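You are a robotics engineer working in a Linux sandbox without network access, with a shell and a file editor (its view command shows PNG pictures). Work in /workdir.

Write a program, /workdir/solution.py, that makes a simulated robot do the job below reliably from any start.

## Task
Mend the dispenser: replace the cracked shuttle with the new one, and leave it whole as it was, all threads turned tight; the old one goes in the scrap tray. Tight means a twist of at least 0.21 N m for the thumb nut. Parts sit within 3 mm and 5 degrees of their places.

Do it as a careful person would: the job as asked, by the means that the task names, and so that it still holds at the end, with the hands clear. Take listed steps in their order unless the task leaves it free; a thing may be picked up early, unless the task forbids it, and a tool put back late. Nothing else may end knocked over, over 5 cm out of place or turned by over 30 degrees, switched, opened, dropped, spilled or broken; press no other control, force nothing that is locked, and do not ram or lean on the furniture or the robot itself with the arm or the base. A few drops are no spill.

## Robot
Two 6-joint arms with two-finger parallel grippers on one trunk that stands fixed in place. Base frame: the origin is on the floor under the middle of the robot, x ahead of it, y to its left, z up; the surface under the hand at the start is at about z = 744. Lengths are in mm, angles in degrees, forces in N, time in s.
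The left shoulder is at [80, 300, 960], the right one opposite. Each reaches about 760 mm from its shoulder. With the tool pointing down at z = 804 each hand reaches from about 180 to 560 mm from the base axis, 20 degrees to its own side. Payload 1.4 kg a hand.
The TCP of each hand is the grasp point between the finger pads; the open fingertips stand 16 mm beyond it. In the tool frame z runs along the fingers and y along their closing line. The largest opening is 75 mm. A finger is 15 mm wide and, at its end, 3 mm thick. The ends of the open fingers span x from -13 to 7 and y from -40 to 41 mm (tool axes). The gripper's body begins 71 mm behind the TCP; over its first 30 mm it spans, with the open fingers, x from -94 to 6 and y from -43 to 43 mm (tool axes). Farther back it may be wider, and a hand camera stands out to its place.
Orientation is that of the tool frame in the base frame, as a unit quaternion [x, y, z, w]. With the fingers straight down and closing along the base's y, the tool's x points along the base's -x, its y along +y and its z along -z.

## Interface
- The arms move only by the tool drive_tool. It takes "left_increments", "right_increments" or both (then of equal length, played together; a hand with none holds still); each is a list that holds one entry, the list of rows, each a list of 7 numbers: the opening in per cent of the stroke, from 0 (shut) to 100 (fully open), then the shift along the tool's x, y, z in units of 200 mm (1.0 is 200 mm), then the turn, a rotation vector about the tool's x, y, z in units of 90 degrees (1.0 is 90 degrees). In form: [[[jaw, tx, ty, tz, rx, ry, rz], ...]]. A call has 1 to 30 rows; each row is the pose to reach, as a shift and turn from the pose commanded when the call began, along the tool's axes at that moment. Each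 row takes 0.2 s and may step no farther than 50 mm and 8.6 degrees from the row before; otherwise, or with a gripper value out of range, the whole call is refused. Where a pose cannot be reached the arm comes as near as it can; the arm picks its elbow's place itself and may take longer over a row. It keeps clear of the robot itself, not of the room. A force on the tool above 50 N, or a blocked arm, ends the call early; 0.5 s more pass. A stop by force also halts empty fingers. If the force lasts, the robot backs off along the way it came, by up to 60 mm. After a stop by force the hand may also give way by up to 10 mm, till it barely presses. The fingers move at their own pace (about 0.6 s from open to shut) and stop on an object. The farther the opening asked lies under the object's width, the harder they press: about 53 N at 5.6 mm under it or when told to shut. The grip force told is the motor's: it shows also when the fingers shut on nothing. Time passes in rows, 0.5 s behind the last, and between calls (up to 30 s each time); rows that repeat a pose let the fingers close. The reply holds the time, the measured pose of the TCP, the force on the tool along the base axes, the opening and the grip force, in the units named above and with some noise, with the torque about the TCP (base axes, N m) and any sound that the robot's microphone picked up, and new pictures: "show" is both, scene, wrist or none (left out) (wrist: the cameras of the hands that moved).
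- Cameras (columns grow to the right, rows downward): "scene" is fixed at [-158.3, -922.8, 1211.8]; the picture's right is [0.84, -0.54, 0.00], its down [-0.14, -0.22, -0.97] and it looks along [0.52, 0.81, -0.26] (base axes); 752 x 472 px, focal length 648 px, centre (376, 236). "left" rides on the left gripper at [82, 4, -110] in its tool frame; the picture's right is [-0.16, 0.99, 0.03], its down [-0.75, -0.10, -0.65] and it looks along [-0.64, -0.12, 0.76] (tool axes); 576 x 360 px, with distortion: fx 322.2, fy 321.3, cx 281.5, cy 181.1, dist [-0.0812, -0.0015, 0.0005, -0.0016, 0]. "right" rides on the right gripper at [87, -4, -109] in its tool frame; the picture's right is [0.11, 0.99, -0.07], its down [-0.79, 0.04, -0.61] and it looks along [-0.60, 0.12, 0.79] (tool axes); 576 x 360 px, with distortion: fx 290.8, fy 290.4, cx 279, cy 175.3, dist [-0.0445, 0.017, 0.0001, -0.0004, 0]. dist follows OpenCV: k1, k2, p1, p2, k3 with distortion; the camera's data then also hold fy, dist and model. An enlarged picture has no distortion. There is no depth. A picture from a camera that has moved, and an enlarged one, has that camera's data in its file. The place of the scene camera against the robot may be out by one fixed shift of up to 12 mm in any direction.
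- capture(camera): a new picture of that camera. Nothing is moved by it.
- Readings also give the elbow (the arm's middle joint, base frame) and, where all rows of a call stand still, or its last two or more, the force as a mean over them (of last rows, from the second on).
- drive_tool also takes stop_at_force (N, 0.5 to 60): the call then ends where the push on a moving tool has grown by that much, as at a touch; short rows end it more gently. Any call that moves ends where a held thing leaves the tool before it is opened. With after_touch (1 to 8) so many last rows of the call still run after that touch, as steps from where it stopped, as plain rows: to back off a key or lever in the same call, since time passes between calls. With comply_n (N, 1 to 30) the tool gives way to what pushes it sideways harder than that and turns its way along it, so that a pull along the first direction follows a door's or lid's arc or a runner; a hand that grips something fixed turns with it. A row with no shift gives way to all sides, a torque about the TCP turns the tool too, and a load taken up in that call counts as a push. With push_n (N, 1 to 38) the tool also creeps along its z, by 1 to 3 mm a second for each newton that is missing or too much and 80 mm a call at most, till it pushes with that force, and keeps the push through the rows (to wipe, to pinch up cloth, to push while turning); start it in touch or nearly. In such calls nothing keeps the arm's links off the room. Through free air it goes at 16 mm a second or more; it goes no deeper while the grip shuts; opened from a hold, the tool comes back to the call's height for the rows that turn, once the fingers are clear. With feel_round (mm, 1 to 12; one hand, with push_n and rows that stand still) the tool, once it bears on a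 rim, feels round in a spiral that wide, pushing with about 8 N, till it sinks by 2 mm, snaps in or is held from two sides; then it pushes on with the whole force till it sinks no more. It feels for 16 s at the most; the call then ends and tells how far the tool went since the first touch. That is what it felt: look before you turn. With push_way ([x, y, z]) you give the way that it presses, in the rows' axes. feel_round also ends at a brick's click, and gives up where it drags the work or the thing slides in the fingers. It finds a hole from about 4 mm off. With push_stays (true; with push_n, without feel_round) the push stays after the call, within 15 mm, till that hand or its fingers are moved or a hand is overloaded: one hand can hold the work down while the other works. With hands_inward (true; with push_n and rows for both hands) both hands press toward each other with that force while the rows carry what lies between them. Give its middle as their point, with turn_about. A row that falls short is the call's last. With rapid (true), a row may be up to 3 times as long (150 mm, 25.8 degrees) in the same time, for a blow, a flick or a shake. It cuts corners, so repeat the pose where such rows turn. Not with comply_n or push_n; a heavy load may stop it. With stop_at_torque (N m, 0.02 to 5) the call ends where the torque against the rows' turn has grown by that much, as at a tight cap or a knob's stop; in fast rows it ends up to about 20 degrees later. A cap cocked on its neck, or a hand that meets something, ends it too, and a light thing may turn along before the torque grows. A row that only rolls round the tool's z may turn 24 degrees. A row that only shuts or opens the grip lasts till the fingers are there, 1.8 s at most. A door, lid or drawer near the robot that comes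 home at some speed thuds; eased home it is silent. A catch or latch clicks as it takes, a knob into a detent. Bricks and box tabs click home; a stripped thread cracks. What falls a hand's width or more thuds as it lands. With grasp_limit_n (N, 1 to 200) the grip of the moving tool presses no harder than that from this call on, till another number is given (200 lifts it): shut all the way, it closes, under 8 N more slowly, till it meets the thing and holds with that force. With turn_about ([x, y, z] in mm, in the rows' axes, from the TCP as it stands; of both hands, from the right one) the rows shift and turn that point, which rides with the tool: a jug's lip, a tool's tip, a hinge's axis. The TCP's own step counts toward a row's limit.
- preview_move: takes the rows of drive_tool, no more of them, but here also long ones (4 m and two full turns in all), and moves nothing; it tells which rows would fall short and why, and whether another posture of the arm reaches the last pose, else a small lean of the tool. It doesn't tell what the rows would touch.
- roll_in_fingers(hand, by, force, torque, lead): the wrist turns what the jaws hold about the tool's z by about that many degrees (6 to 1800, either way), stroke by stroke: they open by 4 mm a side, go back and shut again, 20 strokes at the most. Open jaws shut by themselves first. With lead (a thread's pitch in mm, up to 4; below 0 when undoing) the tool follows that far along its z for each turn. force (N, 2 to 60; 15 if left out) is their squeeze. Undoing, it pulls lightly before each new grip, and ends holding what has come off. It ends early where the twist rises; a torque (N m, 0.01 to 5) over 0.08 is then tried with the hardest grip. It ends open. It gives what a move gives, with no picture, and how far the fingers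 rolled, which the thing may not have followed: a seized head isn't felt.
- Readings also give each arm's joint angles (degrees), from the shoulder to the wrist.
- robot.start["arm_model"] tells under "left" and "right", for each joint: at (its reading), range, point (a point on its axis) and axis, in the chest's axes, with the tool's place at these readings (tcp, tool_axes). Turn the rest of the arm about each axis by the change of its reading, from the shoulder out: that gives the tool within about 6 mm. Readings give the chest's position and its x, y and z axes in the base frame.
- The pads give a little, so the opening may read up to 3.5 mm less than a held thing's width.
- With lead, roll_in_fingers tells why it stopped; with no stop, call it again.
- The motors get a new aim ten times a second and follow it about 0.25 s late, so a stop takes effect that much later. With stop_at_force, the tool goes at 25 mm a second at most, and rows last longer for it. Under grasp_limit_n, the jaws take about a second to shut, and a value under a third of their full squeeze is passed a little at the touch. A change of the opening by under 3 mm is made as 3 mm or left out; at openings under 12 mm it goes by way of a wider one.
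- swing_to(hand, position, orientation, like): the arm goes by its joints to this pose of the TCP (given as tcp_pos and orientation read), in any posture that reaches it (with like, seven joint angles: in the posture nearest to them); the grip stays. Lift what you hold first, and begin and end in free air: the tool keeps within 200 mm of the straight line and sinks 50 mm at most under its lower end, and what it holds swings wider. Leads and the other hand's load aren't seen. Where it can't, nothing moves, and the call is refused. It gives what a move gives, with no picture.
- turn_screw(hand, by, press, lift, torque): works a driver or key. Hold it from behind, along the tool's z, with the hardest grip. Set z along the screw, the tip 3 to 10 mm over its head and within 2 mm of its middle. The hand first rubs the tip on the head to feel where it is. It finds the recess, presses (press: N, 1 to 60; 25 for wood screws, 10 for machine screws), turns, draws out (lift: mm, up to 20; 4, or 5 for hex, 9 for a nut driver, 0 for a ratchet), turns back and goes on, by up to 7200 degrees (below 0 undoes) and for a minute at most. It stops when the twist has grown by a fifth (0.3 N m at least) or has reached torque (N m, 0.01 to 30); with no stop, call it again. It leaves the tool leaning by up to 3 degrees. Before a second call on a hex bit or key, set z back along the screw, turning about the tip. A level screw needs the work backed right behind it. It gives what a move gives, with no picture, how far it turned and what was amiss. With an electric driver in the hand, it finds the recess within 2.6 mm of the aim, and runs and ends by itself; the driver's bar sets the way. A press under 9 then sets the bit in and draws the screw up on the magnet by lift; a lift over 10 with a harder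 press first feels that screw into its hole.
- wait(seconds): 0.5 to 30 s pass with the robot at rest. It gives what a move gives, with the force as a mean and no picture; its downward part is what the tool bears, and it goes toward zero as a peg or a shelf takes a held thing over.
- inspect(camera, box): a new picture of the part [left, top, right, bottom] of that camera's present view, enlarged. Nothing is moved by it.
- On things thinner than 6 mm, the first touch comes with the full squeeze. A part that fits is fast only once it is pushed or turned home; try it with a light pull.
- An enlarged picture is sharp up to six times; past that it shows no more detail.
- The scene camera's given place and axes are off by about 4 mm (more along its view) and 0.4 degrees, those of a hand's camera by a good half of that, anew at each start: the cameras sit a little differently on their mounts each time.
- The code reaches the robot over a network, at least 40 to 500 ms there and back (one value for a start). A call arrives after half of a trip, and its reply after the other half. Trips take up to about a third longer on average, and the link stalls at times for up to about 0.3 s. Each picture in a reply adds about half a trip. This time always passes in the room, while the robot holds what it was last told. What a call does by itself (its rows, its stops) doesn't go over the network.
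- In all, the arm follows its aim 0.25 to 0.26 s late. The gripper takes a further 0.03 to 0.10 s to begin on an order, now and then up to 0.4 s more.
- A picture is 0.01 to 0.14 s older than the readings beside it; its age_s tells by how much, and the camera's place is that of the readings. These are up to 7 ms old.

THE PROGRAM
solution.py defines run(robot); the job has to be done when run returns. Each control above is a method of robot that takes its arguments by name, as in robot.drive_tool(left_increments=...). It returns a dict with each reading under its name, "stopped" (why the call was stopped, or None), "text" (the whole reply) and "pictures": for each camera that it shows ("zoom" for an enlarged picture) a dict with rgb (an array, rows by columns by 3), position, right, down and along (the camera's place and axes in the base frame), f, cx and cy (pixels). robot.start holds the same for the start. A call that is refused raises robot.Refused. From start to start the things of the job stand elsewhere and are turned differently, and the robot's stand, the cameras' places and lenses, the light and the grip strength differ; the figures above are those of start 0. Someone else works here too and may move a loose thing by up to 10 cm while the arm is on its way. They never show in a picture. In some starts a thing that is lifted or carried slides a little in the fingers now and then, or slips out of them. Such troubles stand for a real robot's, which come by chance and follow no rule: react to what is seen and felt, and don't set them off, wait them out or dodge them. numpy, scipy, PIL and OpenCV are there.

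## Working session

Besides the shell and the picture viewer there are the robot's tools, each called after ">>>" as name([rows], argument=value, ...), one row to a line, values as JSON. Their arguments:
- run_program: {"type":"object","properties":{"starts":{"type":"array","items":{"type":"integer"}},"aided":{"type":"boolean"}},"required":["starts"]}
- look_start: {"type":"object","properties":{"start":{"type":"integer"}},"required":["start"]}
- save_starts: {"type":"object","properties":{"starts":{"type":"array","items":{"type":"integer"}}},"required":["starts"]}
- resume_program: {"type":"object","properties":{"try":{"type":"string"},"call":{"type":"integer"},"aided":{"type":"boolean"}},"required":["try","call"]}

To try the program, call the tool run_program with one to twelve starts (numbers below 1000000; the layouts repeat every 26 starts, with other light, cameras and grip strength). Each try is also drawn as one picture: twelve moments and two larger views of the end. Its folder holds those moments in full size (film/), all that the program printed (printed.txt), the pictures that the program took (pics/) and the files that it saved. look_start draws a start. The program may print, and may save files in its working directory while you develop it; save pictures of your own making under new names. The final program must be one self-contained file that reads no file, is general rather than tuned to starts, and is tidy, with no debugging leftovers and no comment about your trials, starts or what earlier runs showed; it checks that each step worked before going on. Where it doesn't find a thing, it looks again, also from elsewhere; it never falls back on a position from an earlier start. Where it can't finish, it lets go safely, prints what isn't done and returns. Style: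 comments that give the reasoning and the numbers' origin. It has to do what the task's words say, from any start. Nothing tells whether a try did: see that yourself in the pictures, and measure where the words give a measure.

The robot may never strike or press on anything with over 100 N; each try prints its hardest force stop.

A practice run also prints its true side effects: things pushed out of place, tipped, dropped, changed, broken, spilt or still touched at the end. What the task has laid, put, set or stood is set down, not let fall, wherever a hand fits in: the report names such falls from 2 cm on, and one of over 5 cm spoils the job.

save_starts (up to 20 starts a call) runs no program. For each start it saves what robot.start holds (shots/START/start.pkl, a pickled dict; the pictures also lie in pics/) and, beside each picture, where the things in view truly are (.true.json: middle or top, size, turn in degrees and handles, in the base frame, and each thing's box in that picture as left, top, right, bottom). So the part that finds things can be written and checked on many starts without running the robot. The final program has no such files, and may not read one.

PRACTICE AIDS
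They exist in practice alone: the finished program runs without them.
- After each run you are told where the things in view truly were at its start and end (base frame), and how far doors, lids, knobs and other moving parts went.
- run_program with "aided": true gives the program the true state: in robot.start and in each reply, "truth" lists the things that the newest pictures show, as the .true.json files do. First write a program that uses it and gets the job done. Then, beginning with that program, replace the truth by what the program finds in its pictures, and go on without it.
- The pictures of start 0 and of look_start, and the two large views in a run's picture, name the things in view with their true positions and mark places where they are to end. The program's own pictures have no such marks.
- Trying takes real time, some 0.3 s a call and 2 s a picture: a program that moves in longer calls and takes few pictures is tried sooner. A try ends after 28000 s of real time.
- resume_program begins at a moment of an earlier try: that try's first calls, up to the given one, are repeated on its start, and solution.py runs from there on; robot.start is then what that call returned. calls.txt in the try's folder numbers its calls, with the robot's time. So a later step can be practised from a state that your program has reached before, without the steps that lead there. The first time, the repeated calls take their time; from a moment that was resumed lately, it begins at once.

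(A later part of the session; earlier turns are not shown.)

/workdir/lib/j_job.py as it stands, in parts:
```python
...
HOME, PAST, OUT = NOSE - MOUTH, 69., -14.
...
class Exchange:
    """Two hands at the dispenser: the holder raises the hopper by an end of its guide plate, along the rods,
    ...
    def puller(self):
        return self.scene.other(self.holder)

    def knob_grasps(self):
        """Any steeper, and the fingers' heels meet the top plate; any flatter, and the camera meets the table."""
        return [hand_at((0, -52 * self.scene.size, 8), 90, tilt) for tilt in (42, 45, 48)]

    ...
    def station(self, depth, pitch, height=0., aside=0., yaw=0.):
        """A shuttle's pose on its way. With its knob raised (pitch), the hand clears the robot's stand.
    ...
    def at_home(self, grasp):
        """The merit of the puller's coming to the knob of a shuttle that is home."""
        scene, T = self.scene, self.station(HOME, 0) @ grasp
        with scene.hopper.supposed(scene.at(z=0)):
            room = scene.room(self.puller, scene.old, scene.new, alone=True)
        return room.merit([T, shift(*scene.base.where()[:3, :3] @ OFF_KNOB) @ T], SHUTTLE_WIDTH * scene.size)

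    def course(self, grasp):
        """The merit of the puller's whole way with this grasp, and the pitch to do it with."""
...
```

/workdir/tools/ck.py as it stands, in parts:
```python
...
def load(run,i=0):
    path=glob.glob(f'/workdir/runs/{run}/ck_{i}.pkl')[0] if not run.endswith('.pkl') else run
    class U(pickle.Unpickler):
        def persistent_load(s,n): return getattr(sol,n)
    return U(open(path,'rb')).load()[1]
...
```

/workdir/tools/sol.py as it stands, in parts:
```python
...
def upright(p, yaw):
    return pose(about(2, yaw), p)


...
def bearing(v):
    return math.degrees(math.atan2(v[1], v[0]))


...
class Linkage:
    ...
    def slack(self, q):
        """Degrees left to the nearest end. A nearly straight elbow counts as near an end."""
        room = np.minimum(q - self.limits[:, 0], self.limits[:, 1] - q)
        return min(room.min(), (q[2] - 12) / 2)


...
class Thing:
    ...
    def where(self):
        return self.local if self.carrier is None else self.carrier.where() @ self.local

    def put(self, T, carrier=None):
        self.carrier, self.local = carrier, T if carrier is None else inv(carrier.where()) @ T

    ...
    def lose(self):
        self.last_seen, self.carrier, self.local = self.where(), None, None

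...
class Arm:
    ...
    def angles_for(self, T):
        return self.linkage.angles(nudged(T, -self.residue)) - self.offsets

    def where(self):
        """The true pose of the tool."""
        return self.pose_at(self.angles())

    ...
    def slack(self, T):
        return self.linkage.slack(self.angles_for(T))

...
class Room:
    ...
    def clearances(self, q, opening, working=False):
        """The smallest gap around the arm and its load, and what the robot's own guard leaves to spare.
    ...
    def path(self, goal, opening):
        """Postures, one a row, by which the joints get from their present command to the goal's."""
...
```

```bash
cd /workdir && cat tools/mock.py; cat tools/build.py; cat src/dropper.py
```

```text
import os,sys,time,traceback; sys.path.insert(0,'/workdir/tools')
from ck import *
import truth
class Mock:
    class Refused(Exception): pass
    def __init__(s,job): s.job=job; s.t=0; s.calls=0; s.state=dict(job.link.state); s.cmd={a.side:a.commanded for a in job.arms}; s.low=[99,None]; s.slack=99
    def put(s,side,T):
        s.cmd[side]=T; s.state=dict(s.state); s.state[side+'_tcp_pos']=T[:3,3].tolist(); s.state[side+'_orientation']=Rotation.from_matrix(T[:3,:3]).as_quat().tolist()
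        s.state.update(stopped=None,text='',time_s=s.t)
    def drive_tool(s,**k):
        side='left' if 'left_increments' in k else 'right'; rows=np.array(k[side+'_increments'][0]); T0=s.cmd[side]; P=np.eye(4); f=3 if k.get('rapid') else 1
        arm=s.job.arms[side=='right']
        assert 1<=len(rows)<=30
        for r in rows:
            Q=pose(rot(r[4:]*90),r[1:4]*200); d=offset(P,Q); P=Q
            assert norm(d[:3])<=50*f and norm(d[3:])<=8.6*f and 0<=r[0]<=100,(d,r[0])
            s.slack=min(s.slack,arm.linkage.slack(arm.linkage.angles(T0@Q)))
        s.t+=0.2*len(rows)+0.8; s.calls+=1; s.put(side,T0@P)
        w=rows[-1,0]*.75
        if w==0:
            held=[t for t in s.job.things if t.carrier is arm]; w=held[0].width-3 if held else 24
        s.state[side+'_gripper_width']=w
        if 'stop_at_torque' in k: s.state['stopped']='torque'
        return s.state
    def swing_to(s,hand,position,orientation,like):
        s.put(hand,pose(Rotation.from_quat(orientation).as_matrix(),position)); return s.state
sol.record=lambda *a:None
PICS=[0]
def pic(*a): PICS[0]+=1
Arm.holds=lambda s,w:s.opening==0
Scene.picture=pic
class Dummy:
    def teal_only(s): return s
def look(s,arm,*e): pic(); e and pic(); return [Dummy()]*2
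Scene.look=look; Scene.refine=lambda *a,**k:True; Scene.note=lambda *a:True
sol.fit=lambda v,b,T,*a:(T,1); sol.overlay=lambda *a:None
NutHand.twist=lambda s:0.1
class F:
    def __init__(s,n): s.start=pickle.load(open(f'/workdir/shots/{n}/start.pkl','rb'))
def make(n):
    fs=sorted(f for f in glob.glob('/workdir/runs/0[12]*_start*/ck_0.pkl') if int(f.split('start')[1].split('/')[0])%26==n)
    j=Job(F(n)); th=truth.things(n)
    for f in glob.glob(f'/workdir/runs/01[5-9]_start{n}/rec.pkl'):
        for x in pickle.load(open(f,'rb'))[:30]: th+=[t for t in x[2].get('truth',[]) if 'centre' in t]
    T,k=truth_pose(th); d={t['name']:t for t in th}
    for m in (n+26,n+52):
        if glob.glob(f'/workdir/shots/{m}'):
            for t in truth.things(m): d.setdefault(t['name'],t)
    j.resize(k); j.place=T; j.base.put(shift(-float(os.environ.get('NEAR',0)))@T); j.table=T[2,3]
    j.new.put(upright([*d['shuttle']['centre'][:2],j.table],d['shuttle']['yaw'])@shift(y=-3.25*k))
    t=d['scrap tray']; j.tray.body=tray_body(t['size'][0]/2-1.5,t['size'][1]/2-1.5,t['size'][2]); j.tray.put(upright([*t['centre'][:2],j.table],t['yaw']))
    if fs: o=load(fs[-1]); j.table_room,j.back_room=CELL*cv2.distanceTransform(binary_fill_holes(o.table_room>0).astype(np.uint8),cv2.DIST_L2,3),o.back_room
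    else:
        m=np.zeros(MAP.shape[:2],np.uint8); P=np.vstack([apply(S,b.starts)[:,1::-1] for b,S in j.placed()])
        cv2.fillConvexPoly(m,cv2.convexHull(((P-MAP[0,0,::-1])/CELL).astype(np.int32)),1); m=cv2.dilate(m,np.ones((61,61)))
        j.table_room=CELL*cv2.distanceTransform(m,cv2.DIST_L2,3); j.back_room=np.full(m.shape,200.)
    j.table_room=j.table_room-CELL*cv2.distanceTransform((j.table_room<=0).astype(np.uint8),cv2.DIST_L2,3)
    for a in j.arms:
        a.commanded=shift(-60,0,max(0,1000-a.commanded[2,3]))@a.commanded@pose(about(1,-10))
    j.link.robot=r=Mock(j)
    for a in j.arms: r.put(a.side,a.commanded)
    j.link.state=r.state
    return j
if __name__=='__main__':
    NOTES=[]
    def lg(*a):
        if a[0] in('PLAN',): NOTES.append(f"P{a[1]:.2f}{a[2][0]}{a[4]:.0f}"+('r' if a[-1] else ''))
        if a[0]=='EXCHANGE': NOTES.append(f"X{a[1]:.2f}{a[2][0]}{a[3]}/{a[4]}/{a[5]}")
        if a[0]=='NUTHAND' and len(NOTES)<3: NOTES.append(f"N{a[1][0]}{a[2]}/{a[4]-a[3]:.0f}")
        if a[0]=='path' and (a[2]<.5 or a[3].min()<2): NOTES.append(f"safe{a[2]:.1f}/{a[3].min():.0f}@{a[3].argmin()}")
        if a[0]=='path' and (a[5] or a[4]>3): NOTES.append(f"{'L' if a[5] else 'r'}{a[4]:.1f}/{a[2]:.1f}")
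        if a[0]=='NOSE': NOTES.append(f'yaw{a[1]}')
    sol.log=lg
    for n in map(int,sys.argv[1:]):
        NOTES.clear(); t0=time.time(); PICS[0]=0
        try: j=make(n)
        except KeyError as e: print(n,'missing',e); continue
        try:
            for name,step in j.steps()[1:-1]: step()
            j.fold(); res='ok'
        except Trouble as e: res=f'TROUBLE {name}: {e} @'+' '.join(f.name for f in traceback.extract_tb(e.__traceback__)[1:])
        except Exception: res=traceback.format_exc()[-700:]
        r=j.link.robot
        print(n,res,f'sim {r.t:.0f}s calls {r.calls} pics {PICS[0]} cpu {time.time()-t0:.0f} slack {r.slack:.0f}',*NOTES,flush=True)
import sys,glob,re
# build.py final | build.py dev [extra files]
mode=sys.argv[1]; files=sorted(glob.glob('/workdir/lib/[0a-z]_*.py'))
parts=[open(f).read().strip('\n') for f in files]
if mode=='final':
    parts=['\n'.join(l for l in p.split('\n') if '#DBG' not in l) for p in parts]
else:
    parts+= [open('/workdir/lib/debug.py').read()]+[open(f).read() for f in sys.argv[2:]]
out='\n\n\n'.join(parts)+'\n'
out=out.replace('"""\n\n\nimport','"""\n\nimport')
open('/workdir/solution.py' if mode!='mod' else '/workdir/tools/sol.py','w').write(out)
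# practice harness only: lets a carried thing go at random, to exercise the recovery
_play, _init, _D = Arm.play, Job.__init__, {}
def _new_init(self, robot):
    _init(self, robot); _D['job'] = self
    _D['rng'] = rng = np.random.default_rng(int(abs(sum(robot.start['left_tcp_pos']) * 10)))
    _D['left'] = {k: list(rng.uniform(*v[:2], v[2])) for k, v in CFG['drops'].items()}
def _new_play(self, postures, openings=None, **options):
    job = _D['job']; load = next((t for t in job.things if t.carrier is self), None)
    left = load and _D['left'].get(load.name)
    if left and openings is None and self.opening == 0:
        p = self.commanded[:3, 3]
        for k, q in enumerate(postures):
            n = self.linkage.tool(q)[:3, 3]; left[0] -= norm(n - p) * (0.3 if self.way_out is not None else 1); p = n
            if left[0] < 0:
                left.pop(0)
                _play(self, postures[:k + 1] + [q] * 4, [0] * k + [load.width + 8] * 4 + [0])
                log('DROP', load.name, (inv(job.base.where()) @ load.where())[:3, 3], 'room', on_map(job.table_room, load.where()[:3, 3]))
                truly(job.link, 'dispenser base', load.name.replace('new ', ''))
                raise Trouble('test drop')
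    return _play(self, postures, openings, **options)
Arm.play, Job.__init__ = _new_play, _new_init
```

```bash
cd /workdir && sed -n '399,473p' runs/024_start139/log.txt | cut -c1-190; ls runs/024_start139 | head -30 | tr '\n' ' '
```

```text
    STEP 4 fitting the new shuttle
    EXCHANGE 0.27 left -1 61 0
    PLAN 0.24 right tilt 48.0 [ -0.   -58.41  22.83] None
    path 2 1.0 [ 31.27 384.96  38.96 489.62] 0.85 0
    #173 drive L 17r rapid=True t432.1 p[258.2,379.1,1035.1] F[3.7,1.8,3.3] M[-0.07,0.02,0.03] w75.0 g0.1 
    path 2 0.96 [ 38.93 487.29  25.89 734.6 ] 1.35 0
    #174 drive R 24r rapid=True t437.6 p[575.4,11.5,817.1] F[-14.4,-5.1,0.6] M[-0.08,0.0,-0.04] w57.0 g0.1 
    #175 cap right
    note new shuttle 0.89 (array([583.02,  91.03, 744.44]), -5.547299204348717)
    votes [102.  20.  41.  45.  52.   8.  23.  11.]
    #176 drive R 1r rapid=True t439.6 p[572.1,15.6,805.6] F[1.7,0.0,0.6] M[-0.08,0.08,0.01] w57.0 g0.0 
    #177 drive R 9r rapid=True t442.2 p[571.4,16.2,774.7] F[-14.2,-5.6,0.7] M[0.02,-0.06,-0.06] w57.0 g0.1 
      glide miss [ 0.17  1.06 -0.35  0.31 -0.14  0.05]
    #178 cap right
    refine new shuttle 0.9 [ 3.33 -4.22  1.16 -0.43  0.06  0.03]
    #179 drive R 6r rapid=True t444.6 p[575.2,13.1,774.9] F[-8.6,-3.3,1.2] M[0.0,0.01,-0.04] w57.0 g0.1 
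      glide miss [-0.5  -0.09 -1.89  0.09  0.14  0.07]
    #180 drive R 1r rapid=True t446.2 p[574.9,12.5,774.2] F[-3.4,-1.12,0.31] M[0.02,-0.04,-0.05] w30.8 g51.3 
    #181 drive R 4r rapid=True t447.8 p[569.1,11.8,806.9] F[10.9,3.4,-3.0] M[-0.02,0.05,0.06] w30.8 g50.8 
    path 4 1.0 [ 38.92 738.15  23.45 491.81] 0.58 56
    #182 drive R 9r rapid=True t450.4 p[441.1,77.7,822.9] F[-8.8,-6.3,0.0] M[-0.03,0.06,0.09] w30.8 g50.8 
    #183 cap right
    look right 0.81 res [-1.96 -2.65  2.46 -0.58 -0.14 -0.31] moved [2.7  0.31]
    path 5 0.93 [ 38.96 489.62   5.5   97.56] 0.7 0
    #184 drive L 14r rapid=True t454.8 p[379.1,266.8,849.5] F[0.2,-2.2,5.8] M[0.11,0.11,0.03] w65.0 g0.1 
    #185 cap left
    look left 0.9 res [ 1.01 -1.32 -0.58  0.29  0.41  0.39] moved [1.29 0.39]
    #186 drive L 1r rapid=True t456.2 p[382.1,267.5,841.6] F[-0.3,0.3,2.6] M[0.03,0.14,0.0] w65.0 g0.0 
    #187 drive L 9r rapid=True t458.8 p[420.5,265.1,830.3] F[0.4,-0.2,-1.5] M[0.01,-0.05,0.02] w65.0 g0.0 
      glide miss [ 0.8  -1.09  0.5  -0.03 -0.22 -0.06]
    #188 cap left
    look left 0.87 res [ 0.37 -0.76 -1.04  0.02  0.6  -0.85] moved [1.49 0.85]
    #189 drive L 6r rapid=True t461.2 p[421.1,264.4,827.9] F[-0.6,0.5,0.5] M[0.01,0.01,-0.01] w65.0 g0.1 
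      glide miss [ 1.02 -1.    0.17  0.02 -0.2  -0.04]
    #190 drive L 1r rapid=True t462.9 p[421.2,262.6,827.8] F[0.19,0.53,0.99] M[-0.02,0.13,-0.05] w50.2 g50.8 
    #191 cap left
    look left 0.86 res [ 0.15  0.37 -0.79  0.14  0.32 -0.46] moved [0.25 0.46]
    #192 drive L 11r rapid=True t466.3 p[420.8,262.5,842.1] F[3.5,0.0,-4.5] M[-0.02,0.18,-0.04] w50.2 g50.7 
      glide miss [ 0.25  0.12  1.3   0.19 -0.35  0.13]
    LIFT 1.5 1.55 8.72
    #193 drive L 6r rapid=True t468.2 p[421.0,263.1,842.9] F[1.5,0.0,-2.5] M[-0.01,0.02,0.0] w50.2 g51.1 
      glide miss [ 0.07 -0.48  0.5   0.2  -0.    0.12]
    LIFT 1.63 0.49 8.72
    #194 cap left
    look left 0.85 res [ 0.92 -0.18 -1.11  0.26  0.6   0.01] moved [1.02 0.01]
    #195 drive L 6r rapid=True t470.7 p[421.1,263.5,842.6] F[1.8,-0.7,-2.6] M[0.0,0.22,0.03] w50.2 g50.9 
      glide miss [-0.85 -0.31  1.15  0.11 -0.13  0.05]
    LIFT 1.63 1.24 8.74
    #196 drive L 6r rapid=True t472.7 p[420.9,262.4,843.0] F[6.2,-1.1,-6.1] M[0.01,0.19,-0.06] w50.2 g51.2 
      glide miss [-0.65  0.78  0.72  0.17  0.03 -0.05]
    LIFT 1.74 0.69 8.74
    #197 cap left
    look left 0.88 res [ 0.92  0.7  -1.21  0.21  0.7  -0.09] moved [1.18 0.09]
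    refine new shuttle 0.82 [ 1.03 -0.76 -1.11  1.18  1.83 -1.24]
    #198 drive R 7r rapid=True t475.6 p[445.5,83.2,817.7] F[-2.1,-2.1,-0.5] M[-0.06,-0.04,0.03] w30.8 g50.6 
      glide miss [ 2.21  3.55  5.12  1.05 -0.71  0.18]
    SLIDE -24.58 0 3.67
    #199 drive R 7r rapid=True t477.7 p[446.0,93.4,818.7] F[-3.9,-1.4,-1.1] M[-0.03,-0.02,0.0] w30.8 g50.8 
      glide miss [ 2.9   3.67  4.21  1.13 -0.84  0.22]
    SLIDE -14.0 0 3.83
    TROUBLE fitting the new shuttle the new shuttle has slid too far in the fingers
    #200 drive L 10r rapid=True t480.5 p[420.4,262.6,828.1] F[2.7,0.2,-1.9] M[0.04,0.03,0.01] w50.2 g51.2 
      glide miss [-0.01 -0.32  0.12  0.03  0.03 -0.08]
    #201 drive L 2r rapid=True t481.8 p[418.7,263.0,827.1] F[1.8,0.3,-1.0] M[0.0,0.04,0.0] w65.2 g0.1 
    #202 drive L 4r rapid=True t483.4 p[374.5,267.1,848.7] F[2.7,0.2,-4.3] M[-0.04,-0.15,0.02] w65.2 g0.0 
    path 4 1.0 [  0.15  90.56  38.96 489.62] 0.65 0
    #203 drive L 14r rapid=True t487.0 p[255.4,377.6,1034.7] F[-1.6,-2.1,-2.9] M[0.0,-0.04,0.04] w65.2 g0.1 
    #204 drive R 1r rapid=True t489.2 p[443.6,91.0,817.6] F[2.8,1.3,-0.2] M[-0.01,0.0,0.03] w30.8 g50.9 
    path 4 1.0 [ 15.66 498.46  35.99 236.08] 0.61 56
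    #205 drive R 8r rapid=True t491.8 p[433.3,85.7,852.0] F[-2.14,-2.12,-0.12] M[0.06,0.0,0.02] w0.0 g39.7 
    DROP new shuttle [   0.51 -124.61   69.6 ] room 145.16
    #206 cap scene
    TRUTH [('dispenser base', [461.0, 255.0, 830.0], -4.0, 0), ('shuttle', [474.0, 143.0, 779.0], 91.0, 90)]
    #207 drive R 2r rapid=True t493.5 p[433.7,85.2,852.0] F[-0.6,-0.4,-1.0] M[0.01,-0.03,0.0] w40.0 g0.0 
    EXCHANGE 0.06 left -1 66 0
calls.txt ck_0.pkl ck_1.pkl ck_2.pkl ck_3.pkl film film.png log.txt o0042_thu.jpg o0047_thu.jpg o0052_thu.jpg o0057_thu.jpg o0062_thu.jpg o0075_thu.jpg o0081_thu.jpg o0083_thu.jpg o0088_thu.jpg o0093_thu.jpg o0098_thu.jpg o0105_thu.jpg o0118_thu.jpg o0125_thu.jpg o0128_cra.jpg o0131_cra.jpg o0152_hop.jpg o0157_cra.jpg o0178_new.jpg o0197_new.jpg pics printed.txt 
```

```bash
cd /workdir && python3 tools/build.py mod && cat > /tmp/t1.py <<'E'
import sys; sys.path.insert(0,'/workdir/tools')
from ck import *
j=load('024_start139',3)
print(j.base.where()[:3,3],bearing(j.base.where()[:3,0]),j.size,[a.offsets for a in j.arms],[a.residue for a in j.arms])
x=Exchange(j,j.new)
for g in x.knob_grasps():
    print('home',x.at_home(g),x.course(g))
    for pitch in (0,8,16):
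        out=[]
        room=j.room(x.puller,j.old,j.new,alone=True)
        for d in (OUT,12,30,50,60,PAST,HOME):
            q=x.puller.angles_for(x.station(d,pitch)@g)
            out.append((round(x.puller.linkage.slack(q),1),room.clearances(q,32,True).round(0).tolist()))
        print(pitch,out)
    print(x.puller.angles_for(x.station(OUT,0)@g),x.puller.angles_for(x.station(HOME,0)@g))
print(x.puller.linkage.limits)
E
python3 /tmp/t1.py; grep -h EXCHANGE runs/02[0-4]*/log.txt | awk '{print $2}' | sort | uniq -c | head -30 | tr '\n' ';'
```

```text
[462.9  273.33 746.95] -3.199602546695468 0.9789247893656668 [array([ 0.08,  0.1 ,  0.46, -0.57, -3.38,  3.33]), array([ 1.29,  2.34, -3.2 , -1.17,  0.01, -4.24])] [array([0., 0., 0., 0., 0., 0.]), array([0., 0., 0., 0., 0., 0.])]
    EXCHANGE 0.27 left -1 61 0
home -2.591525001561645 (np.float64(-2.591525001561645), 0)
0 [(np.float64(22.5), [34.0, 499.0]), (np.float64(18.1), [39.0, 505.0]), (np.float64(14.3), [43.0, 510.0]), (np.float64(8.7), [49.0, 515.0]), (np.float64(4.7), [52.0, 518.0]), (np.float64(-3.0), [50.0, 522.0]), (np.float64(-25.9), [50.0, 487.0])]
8 [(np.float64(14.1), [39.0, 506.0]), (np.float64(6.6), [47.0, 513.0]), (np.float64(-10.4), [57.0, 515.0]), (np.float64(-26.3), [58.0, 481.0]), (np.float64(-22.6), [58.0, 491.0]), (np.float64(-3.0), [50.0, 522.0]), (np.float64(-25.9), [50.0, 487.0])]
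16 [(np.float64(-13.4), [57.0, 514.0]), (np.float64(-31.6), [58.0, 470.0]), (np.float64(-39.6), [49.0, 442.0]), (np.float64(-35.8), [50.0, 453.0]), (np.float64(-22.6), [58.0, 491.0]), (np.float64(-3.0), [50.0, 522.0]), (np.float64(-25.9), [50.0, 487.0])]
[ 39.36  52.05  56.98  41.05 -28.86 -33.48] [ 46.65  94.02 -25.92  78.89 -24.83 -26.68]
home -1.4439341802896832 (np.float64(-1.4439341802896832), 0)
0 [(np.float64(24.7), [33.0, 498.0]), (np.float64(20.7), [37.0, 504.0]), (np.float64(17.5), [40.0, 508.0]), (np.float64(13.0), [45.0, 513.0]), (np.float64(10.2), [48.0, 516.0]), (np.float64(7.1), [51.0, 518.0]), (np.float64(-14.4), [44.0, 513.0])]
8 [(np.float64(17.3), [36.0, 503.0]), (np.float64(11.5), [43.0, 510.0]), (np.float64(5.5), [49.0, 515.0]), (np.float64(-14.7), [58.0, 507.0]), (np.float64(-9.9), [58.0, 517.0]), (np.float64(7.1), [51.0, 518.0]), (np.float64(-14.4), [44.0, 513.0])]
16 [(np.float64(3.5), [47.0, 520.0]), (np.float64(-22.4), [58.0, 495.0]), (np.float64(-32.3), [57.0, 467.0]), (np.float64(-27.6), [58.0, 479.0]), (np.float64(-9.9), [58.0, 517.0]), (np.float64(7.1), [51.0, 518.0]), (np.float64(-14.4), [44.0, 513.0])]
[ 38.65  50.48  61.47  35.71 -31.07 -32.79] [ 46.11  89.   -14.44  69.78 -26.68 -25.91]
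home 0.271673039511402 (np.float64(0.271673039511402), 0)
0 [(np.float64(26.8), [32.0, 497.0]), (np.float64(23.1), [35.0, 502.0]), (np.float64(20.2), [38.0, 507.0]), (np.float64(16.3), [42.0, 512.0]), (np.float64(14.0), [45.0, 514.0]), (np.float64(11.7), [47.0, 516.0]), (np.float64(2.7), [37.0, 523.0])]
8 [(np.float64(20.1), [34.0, 500.0]), (np.float64(15.2), [39.0, 507.0]), (np.float64(10.8), [44.0, 511.0]), (np.float64(3.0), [52.0, 518.0]), (np.float64(5.7), [50.0, 517.0]), (np.float64(11.7), [47.0, 516.0]), (np.float64(2.7), [37.0, 523.0])]
16 [(np.float64(9.5), [42.0, 514.0]), (np.float64(-9.7), [56.0, 519.0]), (np.float64(-23.2), [58.0, 492.0]), (np.float64(-16.7), [58.0, 504.0]), (np.float64(5.7), [50.0, 517.0]), (np.float64(11.7), [47.0, 516.0]), (np.float64(2.7), [37.0, 523.0])]
[ 37.95  49.22  65.57  30.38 -33.27 -31.96] [ 45.58  74.11  17.43  50.07 -28.5  -25.01]
[[-148.    148.  ]
 [ -88.    118.  ]
 [   0.    161.24]
 [ -74.24  101.76]
 [ -88.     88.  ]
 [-118.    118.  ]]
      5 -0.1;      6 0.06;      1 0.22;      1 0.25;      2 0.27;      1 0.3;      1 0.34;      6 0.45;      1 0.47;      5 0.49;      2 0.52;      3 0.59;     10 0.6;      2 0.61;      1 0.62;      4 0.63;      3 0.64;      1 0.65;      1 0.67;      1 0.7;      1 0.71;      2 0.76;      1 0.79;      2 0.8;      2 0.82;      2 0.83;      7 0.84;      2 0.89;      1 0.9;      4 0.91;
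```

```bash
cd /workdir && for d in runs/0{1[5-9],2[0-4]}_start*; do n=${d##*start}; m=$(grep -h EXCHANGE $d/log.txt 2>/dev/null | head -2 | awk '{printf "%s/%s%s/%s/%s ", $2,substr($3,1,1),$4,$5,$6}'); [ -n "$m" ] && echo "$((n%26)) $n $m"; done | sort -n | awk '{a[$1]=a[$1]" | "$2": "$3" "$4} END{for(i=0;i<26;i++) print i, a[i]}'; cat > /tmp/t2.py <<'E'
import sys; sys.path.insert(0,'/workdir/tools')
from ck import *
rows={}
for f in sorted(glob.glob('/workdir/runs/02[0-4]*/ck_0.pkl')):
    n=int(f.split('start')[1].split('/')[0]); j=load(f); T=j.base.where()
    rows.setdefault(n%26,[]).append(f"{n}:({T[0,3]:.0f},{T[1,3]:.0f},{T[2,3]:.0f},{bearing(T[:3,0]):.0f},{j.size:.2f})")
for k in sorted(rows): print(k,*rows[k])
E
python3 /tmp/t2.py
```

```text
0  | 0: 1.44/l-1/61/ 1.44/l-1/61/ | 130: 1.0/l-1/66/0 1.0/l-1/66/0
1  | 105: 1.29/r1/61/ 1.21/r1/61/ | 131: 0.97/r1/66/0 1.0/r1/66/0
2  | 106: 1.15/r1/61/ 1.17/r1/61/ | 132: 0.96/r1/66/0 0.96/r1/66/0
3  | 107: 1.21/l-1/61/ 1.15/l-1/61/ | 133: 0.98/l-1/61/0 1.0/l-1/66/0 | 3: 1.15/l-1/61/ 1.2/l-1/61/
4  | 108: 0.64/r1/66/0 0.61/l-1/66/0 | 108: 0.79/l-1/61/ 0.82/l-1/61/ | 108: 0.84/l-1/66/0 0.84/l-1/66/0 | 134: 0.63/l-1/66/0 0.6/r1/66/0
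5  | 109: 1.14/r1/61/ 1.15/r1/61/ | 135: 0.91/r1/66/0 0.95/r1/66/0
6  | 110: 1.0/l-1/66/0 1.0/l-1/66/0 | 110: 1.15/l-1/61/ 1.22/l-1/61/ | 136: 0.99/l-1/66/0 1.0/l-1/66/0
7  | 111: 1.0/r1/61/0 0.94/r1/61/0 | 111: 1.0/r1/61/0 1.0/r1/66/0 | 137: 1.0/r1/61/0 1.0/l-1/61/0 | 7: 1.3/r1/56/ 1.22/l-1/56/
8  | 112: 0.84/l-1/66/0 0.84/l-1/66/0 | 138: 0.65/l-1/66/0 0.63/l-1/66/0
9  | 113: 0.34/l-1/56/ 0.52/l-1/56/ | 139: 0.27/l-1/61/0 0.27/l-1/61/0
10  | 114: 1.05/r1/61/ 0.91/r1/61/ | 140: 1.0/r1/66/0 
11  | 115: 1.37/r1/61/ 1.37/r1/61/
12  | 116: -0.1/r1/61/ -0.1/r1/61/ | 116: 0.3/r1/66/36 0.25/r1/66/0 | 116: 0.49/r1/66/36 0.49/r1/66/36
13  | 117: 1.41/l-1/61/ 1.41/l-1/61/
14  | 118: 0.6/r1/66/0 0.6/r1/66/0 | 118: 0.76/r1/66/0 0.76/r1/66/0
15  | 119: 0.67/l-1/66/0 0.64/l-1/66/0
16  | 120: 1.0/l-1/66/0 1.0/l-1/66/0 | 120: 1.0/l-1/66/0 1.0/l-1/66/0
17  | 121: 0.7/r1/66/0 0.62/r1/66/0 | 121: 0.8/r1/66/0 
18  | 122: 0.94/r1/66/0 0.97/r1/66/0 | 122: 1.0/r1/66/0 
19  | 123: 1.0/l-1/66/0 1.0/l-1/66/0 | 123: 1.0/l-1/66/0 1.0/l-1/66/0 | 19: 1.21/l-1/61/ 1.26/l-1/61/
20  | 124: 1.0/l-1/61/0 0.97/l-1/61/0
21  | 125: 1.0/l-1/66/0 1.0/l-1/66/0
22  | 126: 0.96/r1/61/0 0.89/r1/61/0
23  | 127: 0.52/r1/66/12 0.45/r1/66/0
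24  | 128: 0.9/r1/61/0 
25  | 129: 1.0/r1/66/0 
0 130:(527,224,740,-46,1.04)
1 105:(509,162,734,-95,0.95) 131:(509,164,734,-95,0.95)
2 106:(552,121,739,-130,0.93) 132:(550,121,739,-130,0.92)
3 107:(547,195,727,-72,1.00) 133:(548,191,726,-72,1.00)
4 108:(474,192,732,-76,1.03) 108:(473,192,732,-76,1.03) 108:(473,191,732,-76,1.03) 134:(472,193,732,-76,1.03)
5 109:(479,243,747,-144,0.93) 135:(478,243,749,-144,0.92)
6 110:(538,103,732,-63,0.96) 110:(538,104,732,-63,0.96) 136:(540,105,730,-63,0.96)
7 111:(532,147,734,-91,1.05) 111:(532,146,734,-91,1.05) 137:(531,146,734,-91,1.05)
8 112:(457,194,738,-61,1.04) 112:(457,194,738,-61,1.04) 138:(458,193,736,-61,1.04)
9 113:(462,271,743,-3,0.98) 139:(463,273,747,-3,0.98)
10 114:(501,104,744,-111,1.00) 140:(502,102,745,-111,0.99)
11 115:(529,179,740,-110,1.05)
12 116:(399,296,734,-100,0.94) 116:(397,295,734,-100,0.94) 116:(398,295,733,-100,0.94)
13 117:(462,68,746,-34,1.01)
14 118:(446,238,741,-173,1.01) 118:(446,238,741,-173,1.01)
15 119:(421,114,746,-54,0.95)
16 120:(519,212,734,-59,1.00) 120:(519,213,735,-59,1.00)
17 121:(437,75,732,-106,1.07) 121:(436,76,732,-106,1.07)
18 122:(531,228,739,-165,0.93) 122:(531,229,740,-164,0.93)
19 123:(537,141,742,-86,0.96) 123:(536,141,742,-86,0.96)
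20 124:(541,120,735,-93,0.97)
21 125:(484,224,745,-62,1.04)
22 126:(522,129,742,-102,0.98)
23 127:(482,225,744,-90,0.94)
24 128:(524,110,729,-136,0.98)
25 129:(500,151,732,-112,0.99)
```

```bash
cd /workdir && cat > /tmp/t3.py <<'E'
import sys,time; sys.path.insert(0,'/workdir/tools')
from ck import *
j=load('024_start139',2); M=[]
sol.log=lambda *a: M.append(a) if a[0]=='EXCHANGE' else None
for a in j.arms: a.offsets=np.zeros(6); a.residue=np.zeros(6)
j.new.lose(); j.tray.lose(); j.back_room=j.back_room*0+100
t0=time.time()
for r,b in [(440,8),(440,22),(440,37),(510,8),(510,22),(510,37),(545,30),(580,8),(580,22),(580,30),(580,37)]:
    out=[]
    for yaw in (0,-10,-20,-35,-60,-90,-120,-150,-180):
        T=upright((r*math.cos(math.radians(b)),r*math.sin(math.radians(b)),740),yaw); j.base.put(T); j.place=T; j.table=740
        try: Exchange(j,j.old)
        except Trouble: pass
        a=M[-1]; out.append(f"{a[1]:5.2f}{a[2][0]}{a[5]:<2}")
    print(r,b,*out,flush=True)
print(time.time()-t0)
E
python3 /tmp/t3.py
```

```text
440 8  1.00l0   1.00l0   1.00l0   1.00l0   0.53l12  0.46l36  0.60r12  1.00r0   1.00r0 
440 22 -0.05l36 -0.02l36 -0.15l36  0.66l12  0.46l0   0.46r36  0.46r12  1.00r0  -0.51r12
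440 37 -0.23l0  -0.08l36 -0.05l0   0.81l36 -0.50l24 -0.09r0   0.12r36 -1.08r36 -0.44r12
510 8  1.00l0   1.00l0   1.00l0   1.00l0   1.00l0   1.00r0   1.00r0   1.00r0   1.00r0 
510 22  1.00l0   0.92l0   0.93l0   1.00l0   1.00l0   0.77r24  1.00r0   1.00r0   0.69r0 
510 37 -0.01l36 -0.10l12  0.74l12  1.00l0  -0.81l0   0.30r36  0.46r36  0.80r0  -3.37r36
545 30 -2.12l0   0.67l0   1.00l0   1.00l0   0.80l0   0.46r0   1.00r0   1.00r0  -1.15r36
580 8 -0.48l0   1.00l0   1.00l0   1.00l0   1.00l0   1.00r0   1.00r0   1.00r0   0.67r0 
580 22 -3.03r0  -0.85l0   0.96l0   1.00l0   1.00l0   0.24r0   1.00r0   1.00r0   0.64r24
580 30 -4.77l0  -3.30l0  -1.70l0   0.14l0  -2.73l0  -2.27r0   1.00r0   0.98r0  -3.89r36
580 37 -5.55l0  -4.53l0  -3.76l0  -3.42l0  -4.85l0  -3.54r0   0.66r0   0.17r36 -6.35r36
23.78342604637146
```

```bash
cd /workdir && for n in 133 134; do echo == $n; grep -n "TROUBLE\|STEP\|PLAN\|note \|votes\|TRUTH\|DROP\|refine new\|refine cra" runs/024_start$n/log.txt | cut -c1-170 | tail -42 | head -30; done
```

```text
== 133
445:    note new shuttle 0.84 (array([550.08, -18.25, 722.39]), -83.66634105349037)
446:    votes [137.  48.  84.  61.  90.  25.  68.  48.]
451:    refine new shuttle 0.86 [-1.4  -2.41  0.6  -0.31 -0.18  0.35]
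496:    refine new shuttle 0.69 [-0.38 -0.95 -5.14 -1.11  0.3   0.19]
504:    DROP new shuttle [ -1.3  -96.42  62.38] room 112.69
506:    TRUTH [('dispenser base', [531.0, 179.0, 813.0], -73.0, 0), ('shuttle', [442.0, 136.0, 763.0], -56.0, 16)]
507:    TROUBLE fitting the new shuttle test drop
528:    note new shuttle 0.93 (array([452.66, 142.89, 742.98]), -55.81919124160475)
529:    votes [297. 123. 201.  91. 210.  60. 190.  92.]
530:    PLAN 0.65 left tilt 26.0 [-0.   -6.4  21.56] (array([498. , -12. , 726.4]), -132.05971561778446)
534:    note new shuttle 0.0 None
535:    TROUBLE fitting the new shuttle the new shuttle isn't where it was
546:    note new shuttle 0.75 (array([447.55, 141.55, 759.32]), 118.12431710691743)
547:    votes [124.  29. 174.  39.  95.   3. 155.  13.]
548:    PLAN 1.0 left tilt 154.0 [ 0.   -6.4  -5.81] None
552:    note new shuttle 0.69 (array([533.06, 203.62, 777.21]), 125.23102108635378)
553:    votes [26. 25. 60. 25. 18. 15. 10.  6.]
554:    TROUBLE fitting the new shuttle the new shuttle lies otherwise than it seemed
565:    note new shuttle 0.73 (array([467.97, 146.77, 743.55]), 103.81064367894943)
566:    votes [ 43. -20.  28.  -7.  40. -35.  21. -46.]
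567:    PLAN 0.54 left tilt 26.0 [-0.   31.4  21.56] (array([398. , 132. , 726.4]), 3.7677157849894987)
571:    note new shuttle 0.95 (array([453.33, 143.37, 743.34]), -54.818657591783364)
572:    votes [133.  35.  94.  16. 108.  20.  97.  -2.]
573:    TROUBLE fitting the new shuttle the new shuttle lies otherwise than it seemed
584:    note new shuttle 0.75 (array([448.92, 141.  , 757.66]), 118.90741958523863)
585:    votes [115.  39. 194.  46.  94.  17. 168.  33.]
586:    PLAN 1.0 left tilt 154.0 [ 0.   -6.4  -5.81] None
590:    note new shuttle 0.89 (array([451.12, 141.87, 744.61]), -54.273109297441856)
591:    votes [101.  56. 124.  52.  70.  53.  67.  65.]
592:    TROUBLE fitting the new shuttle the new shuttle lies otherwise than it seemed
== 134
749:    note new shuttle 0.0 None
753:    note new shuttle 0.0 None
757:    note new shuttle 0.0 None
761:    note new shuttle 0.0 None
765:    note new shuttle 0.0 None
769:    note new shuttle 0.0 None
773:    note new shuttle 0.0 None
777:    note new shuttle 0.0 None
781:    note new shuttle 0.0 None
785:    note new shuttle 0.0 None
789:    note new shuttle 0.0 None
793:    note new shuttle 0.0 None
795:    note new shuttle 0.0 None
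796:    TROUBLE fitting the new shuttle the new shuttle is nowhere to be seen
801:    note new shuttle 0.0 None
805:    note new shuttle 0.0 None
809:    note new shuttle 0.0 None
813:    note new shuttle 0.0 None
817:    note new shuttle 0.0 None
821:    note new shuttle 0.0 None
825:    note new shuttle 0.0 None
829:    note new shuttle 0.0 None
833:    note new shuttle 0.0 None
837:    note new shuttle 0.0 None
841:    note new shuttle 0.0 None
845:    note new shuttle 0.0 None
847:    note new shuttle 0.0 None
848:    TROUBLE fitting the new shuttle the new shuttle is nowhere to be seen
853:    note new shuttle 0.0 None
857:    note new shuttle 0.0 None
```

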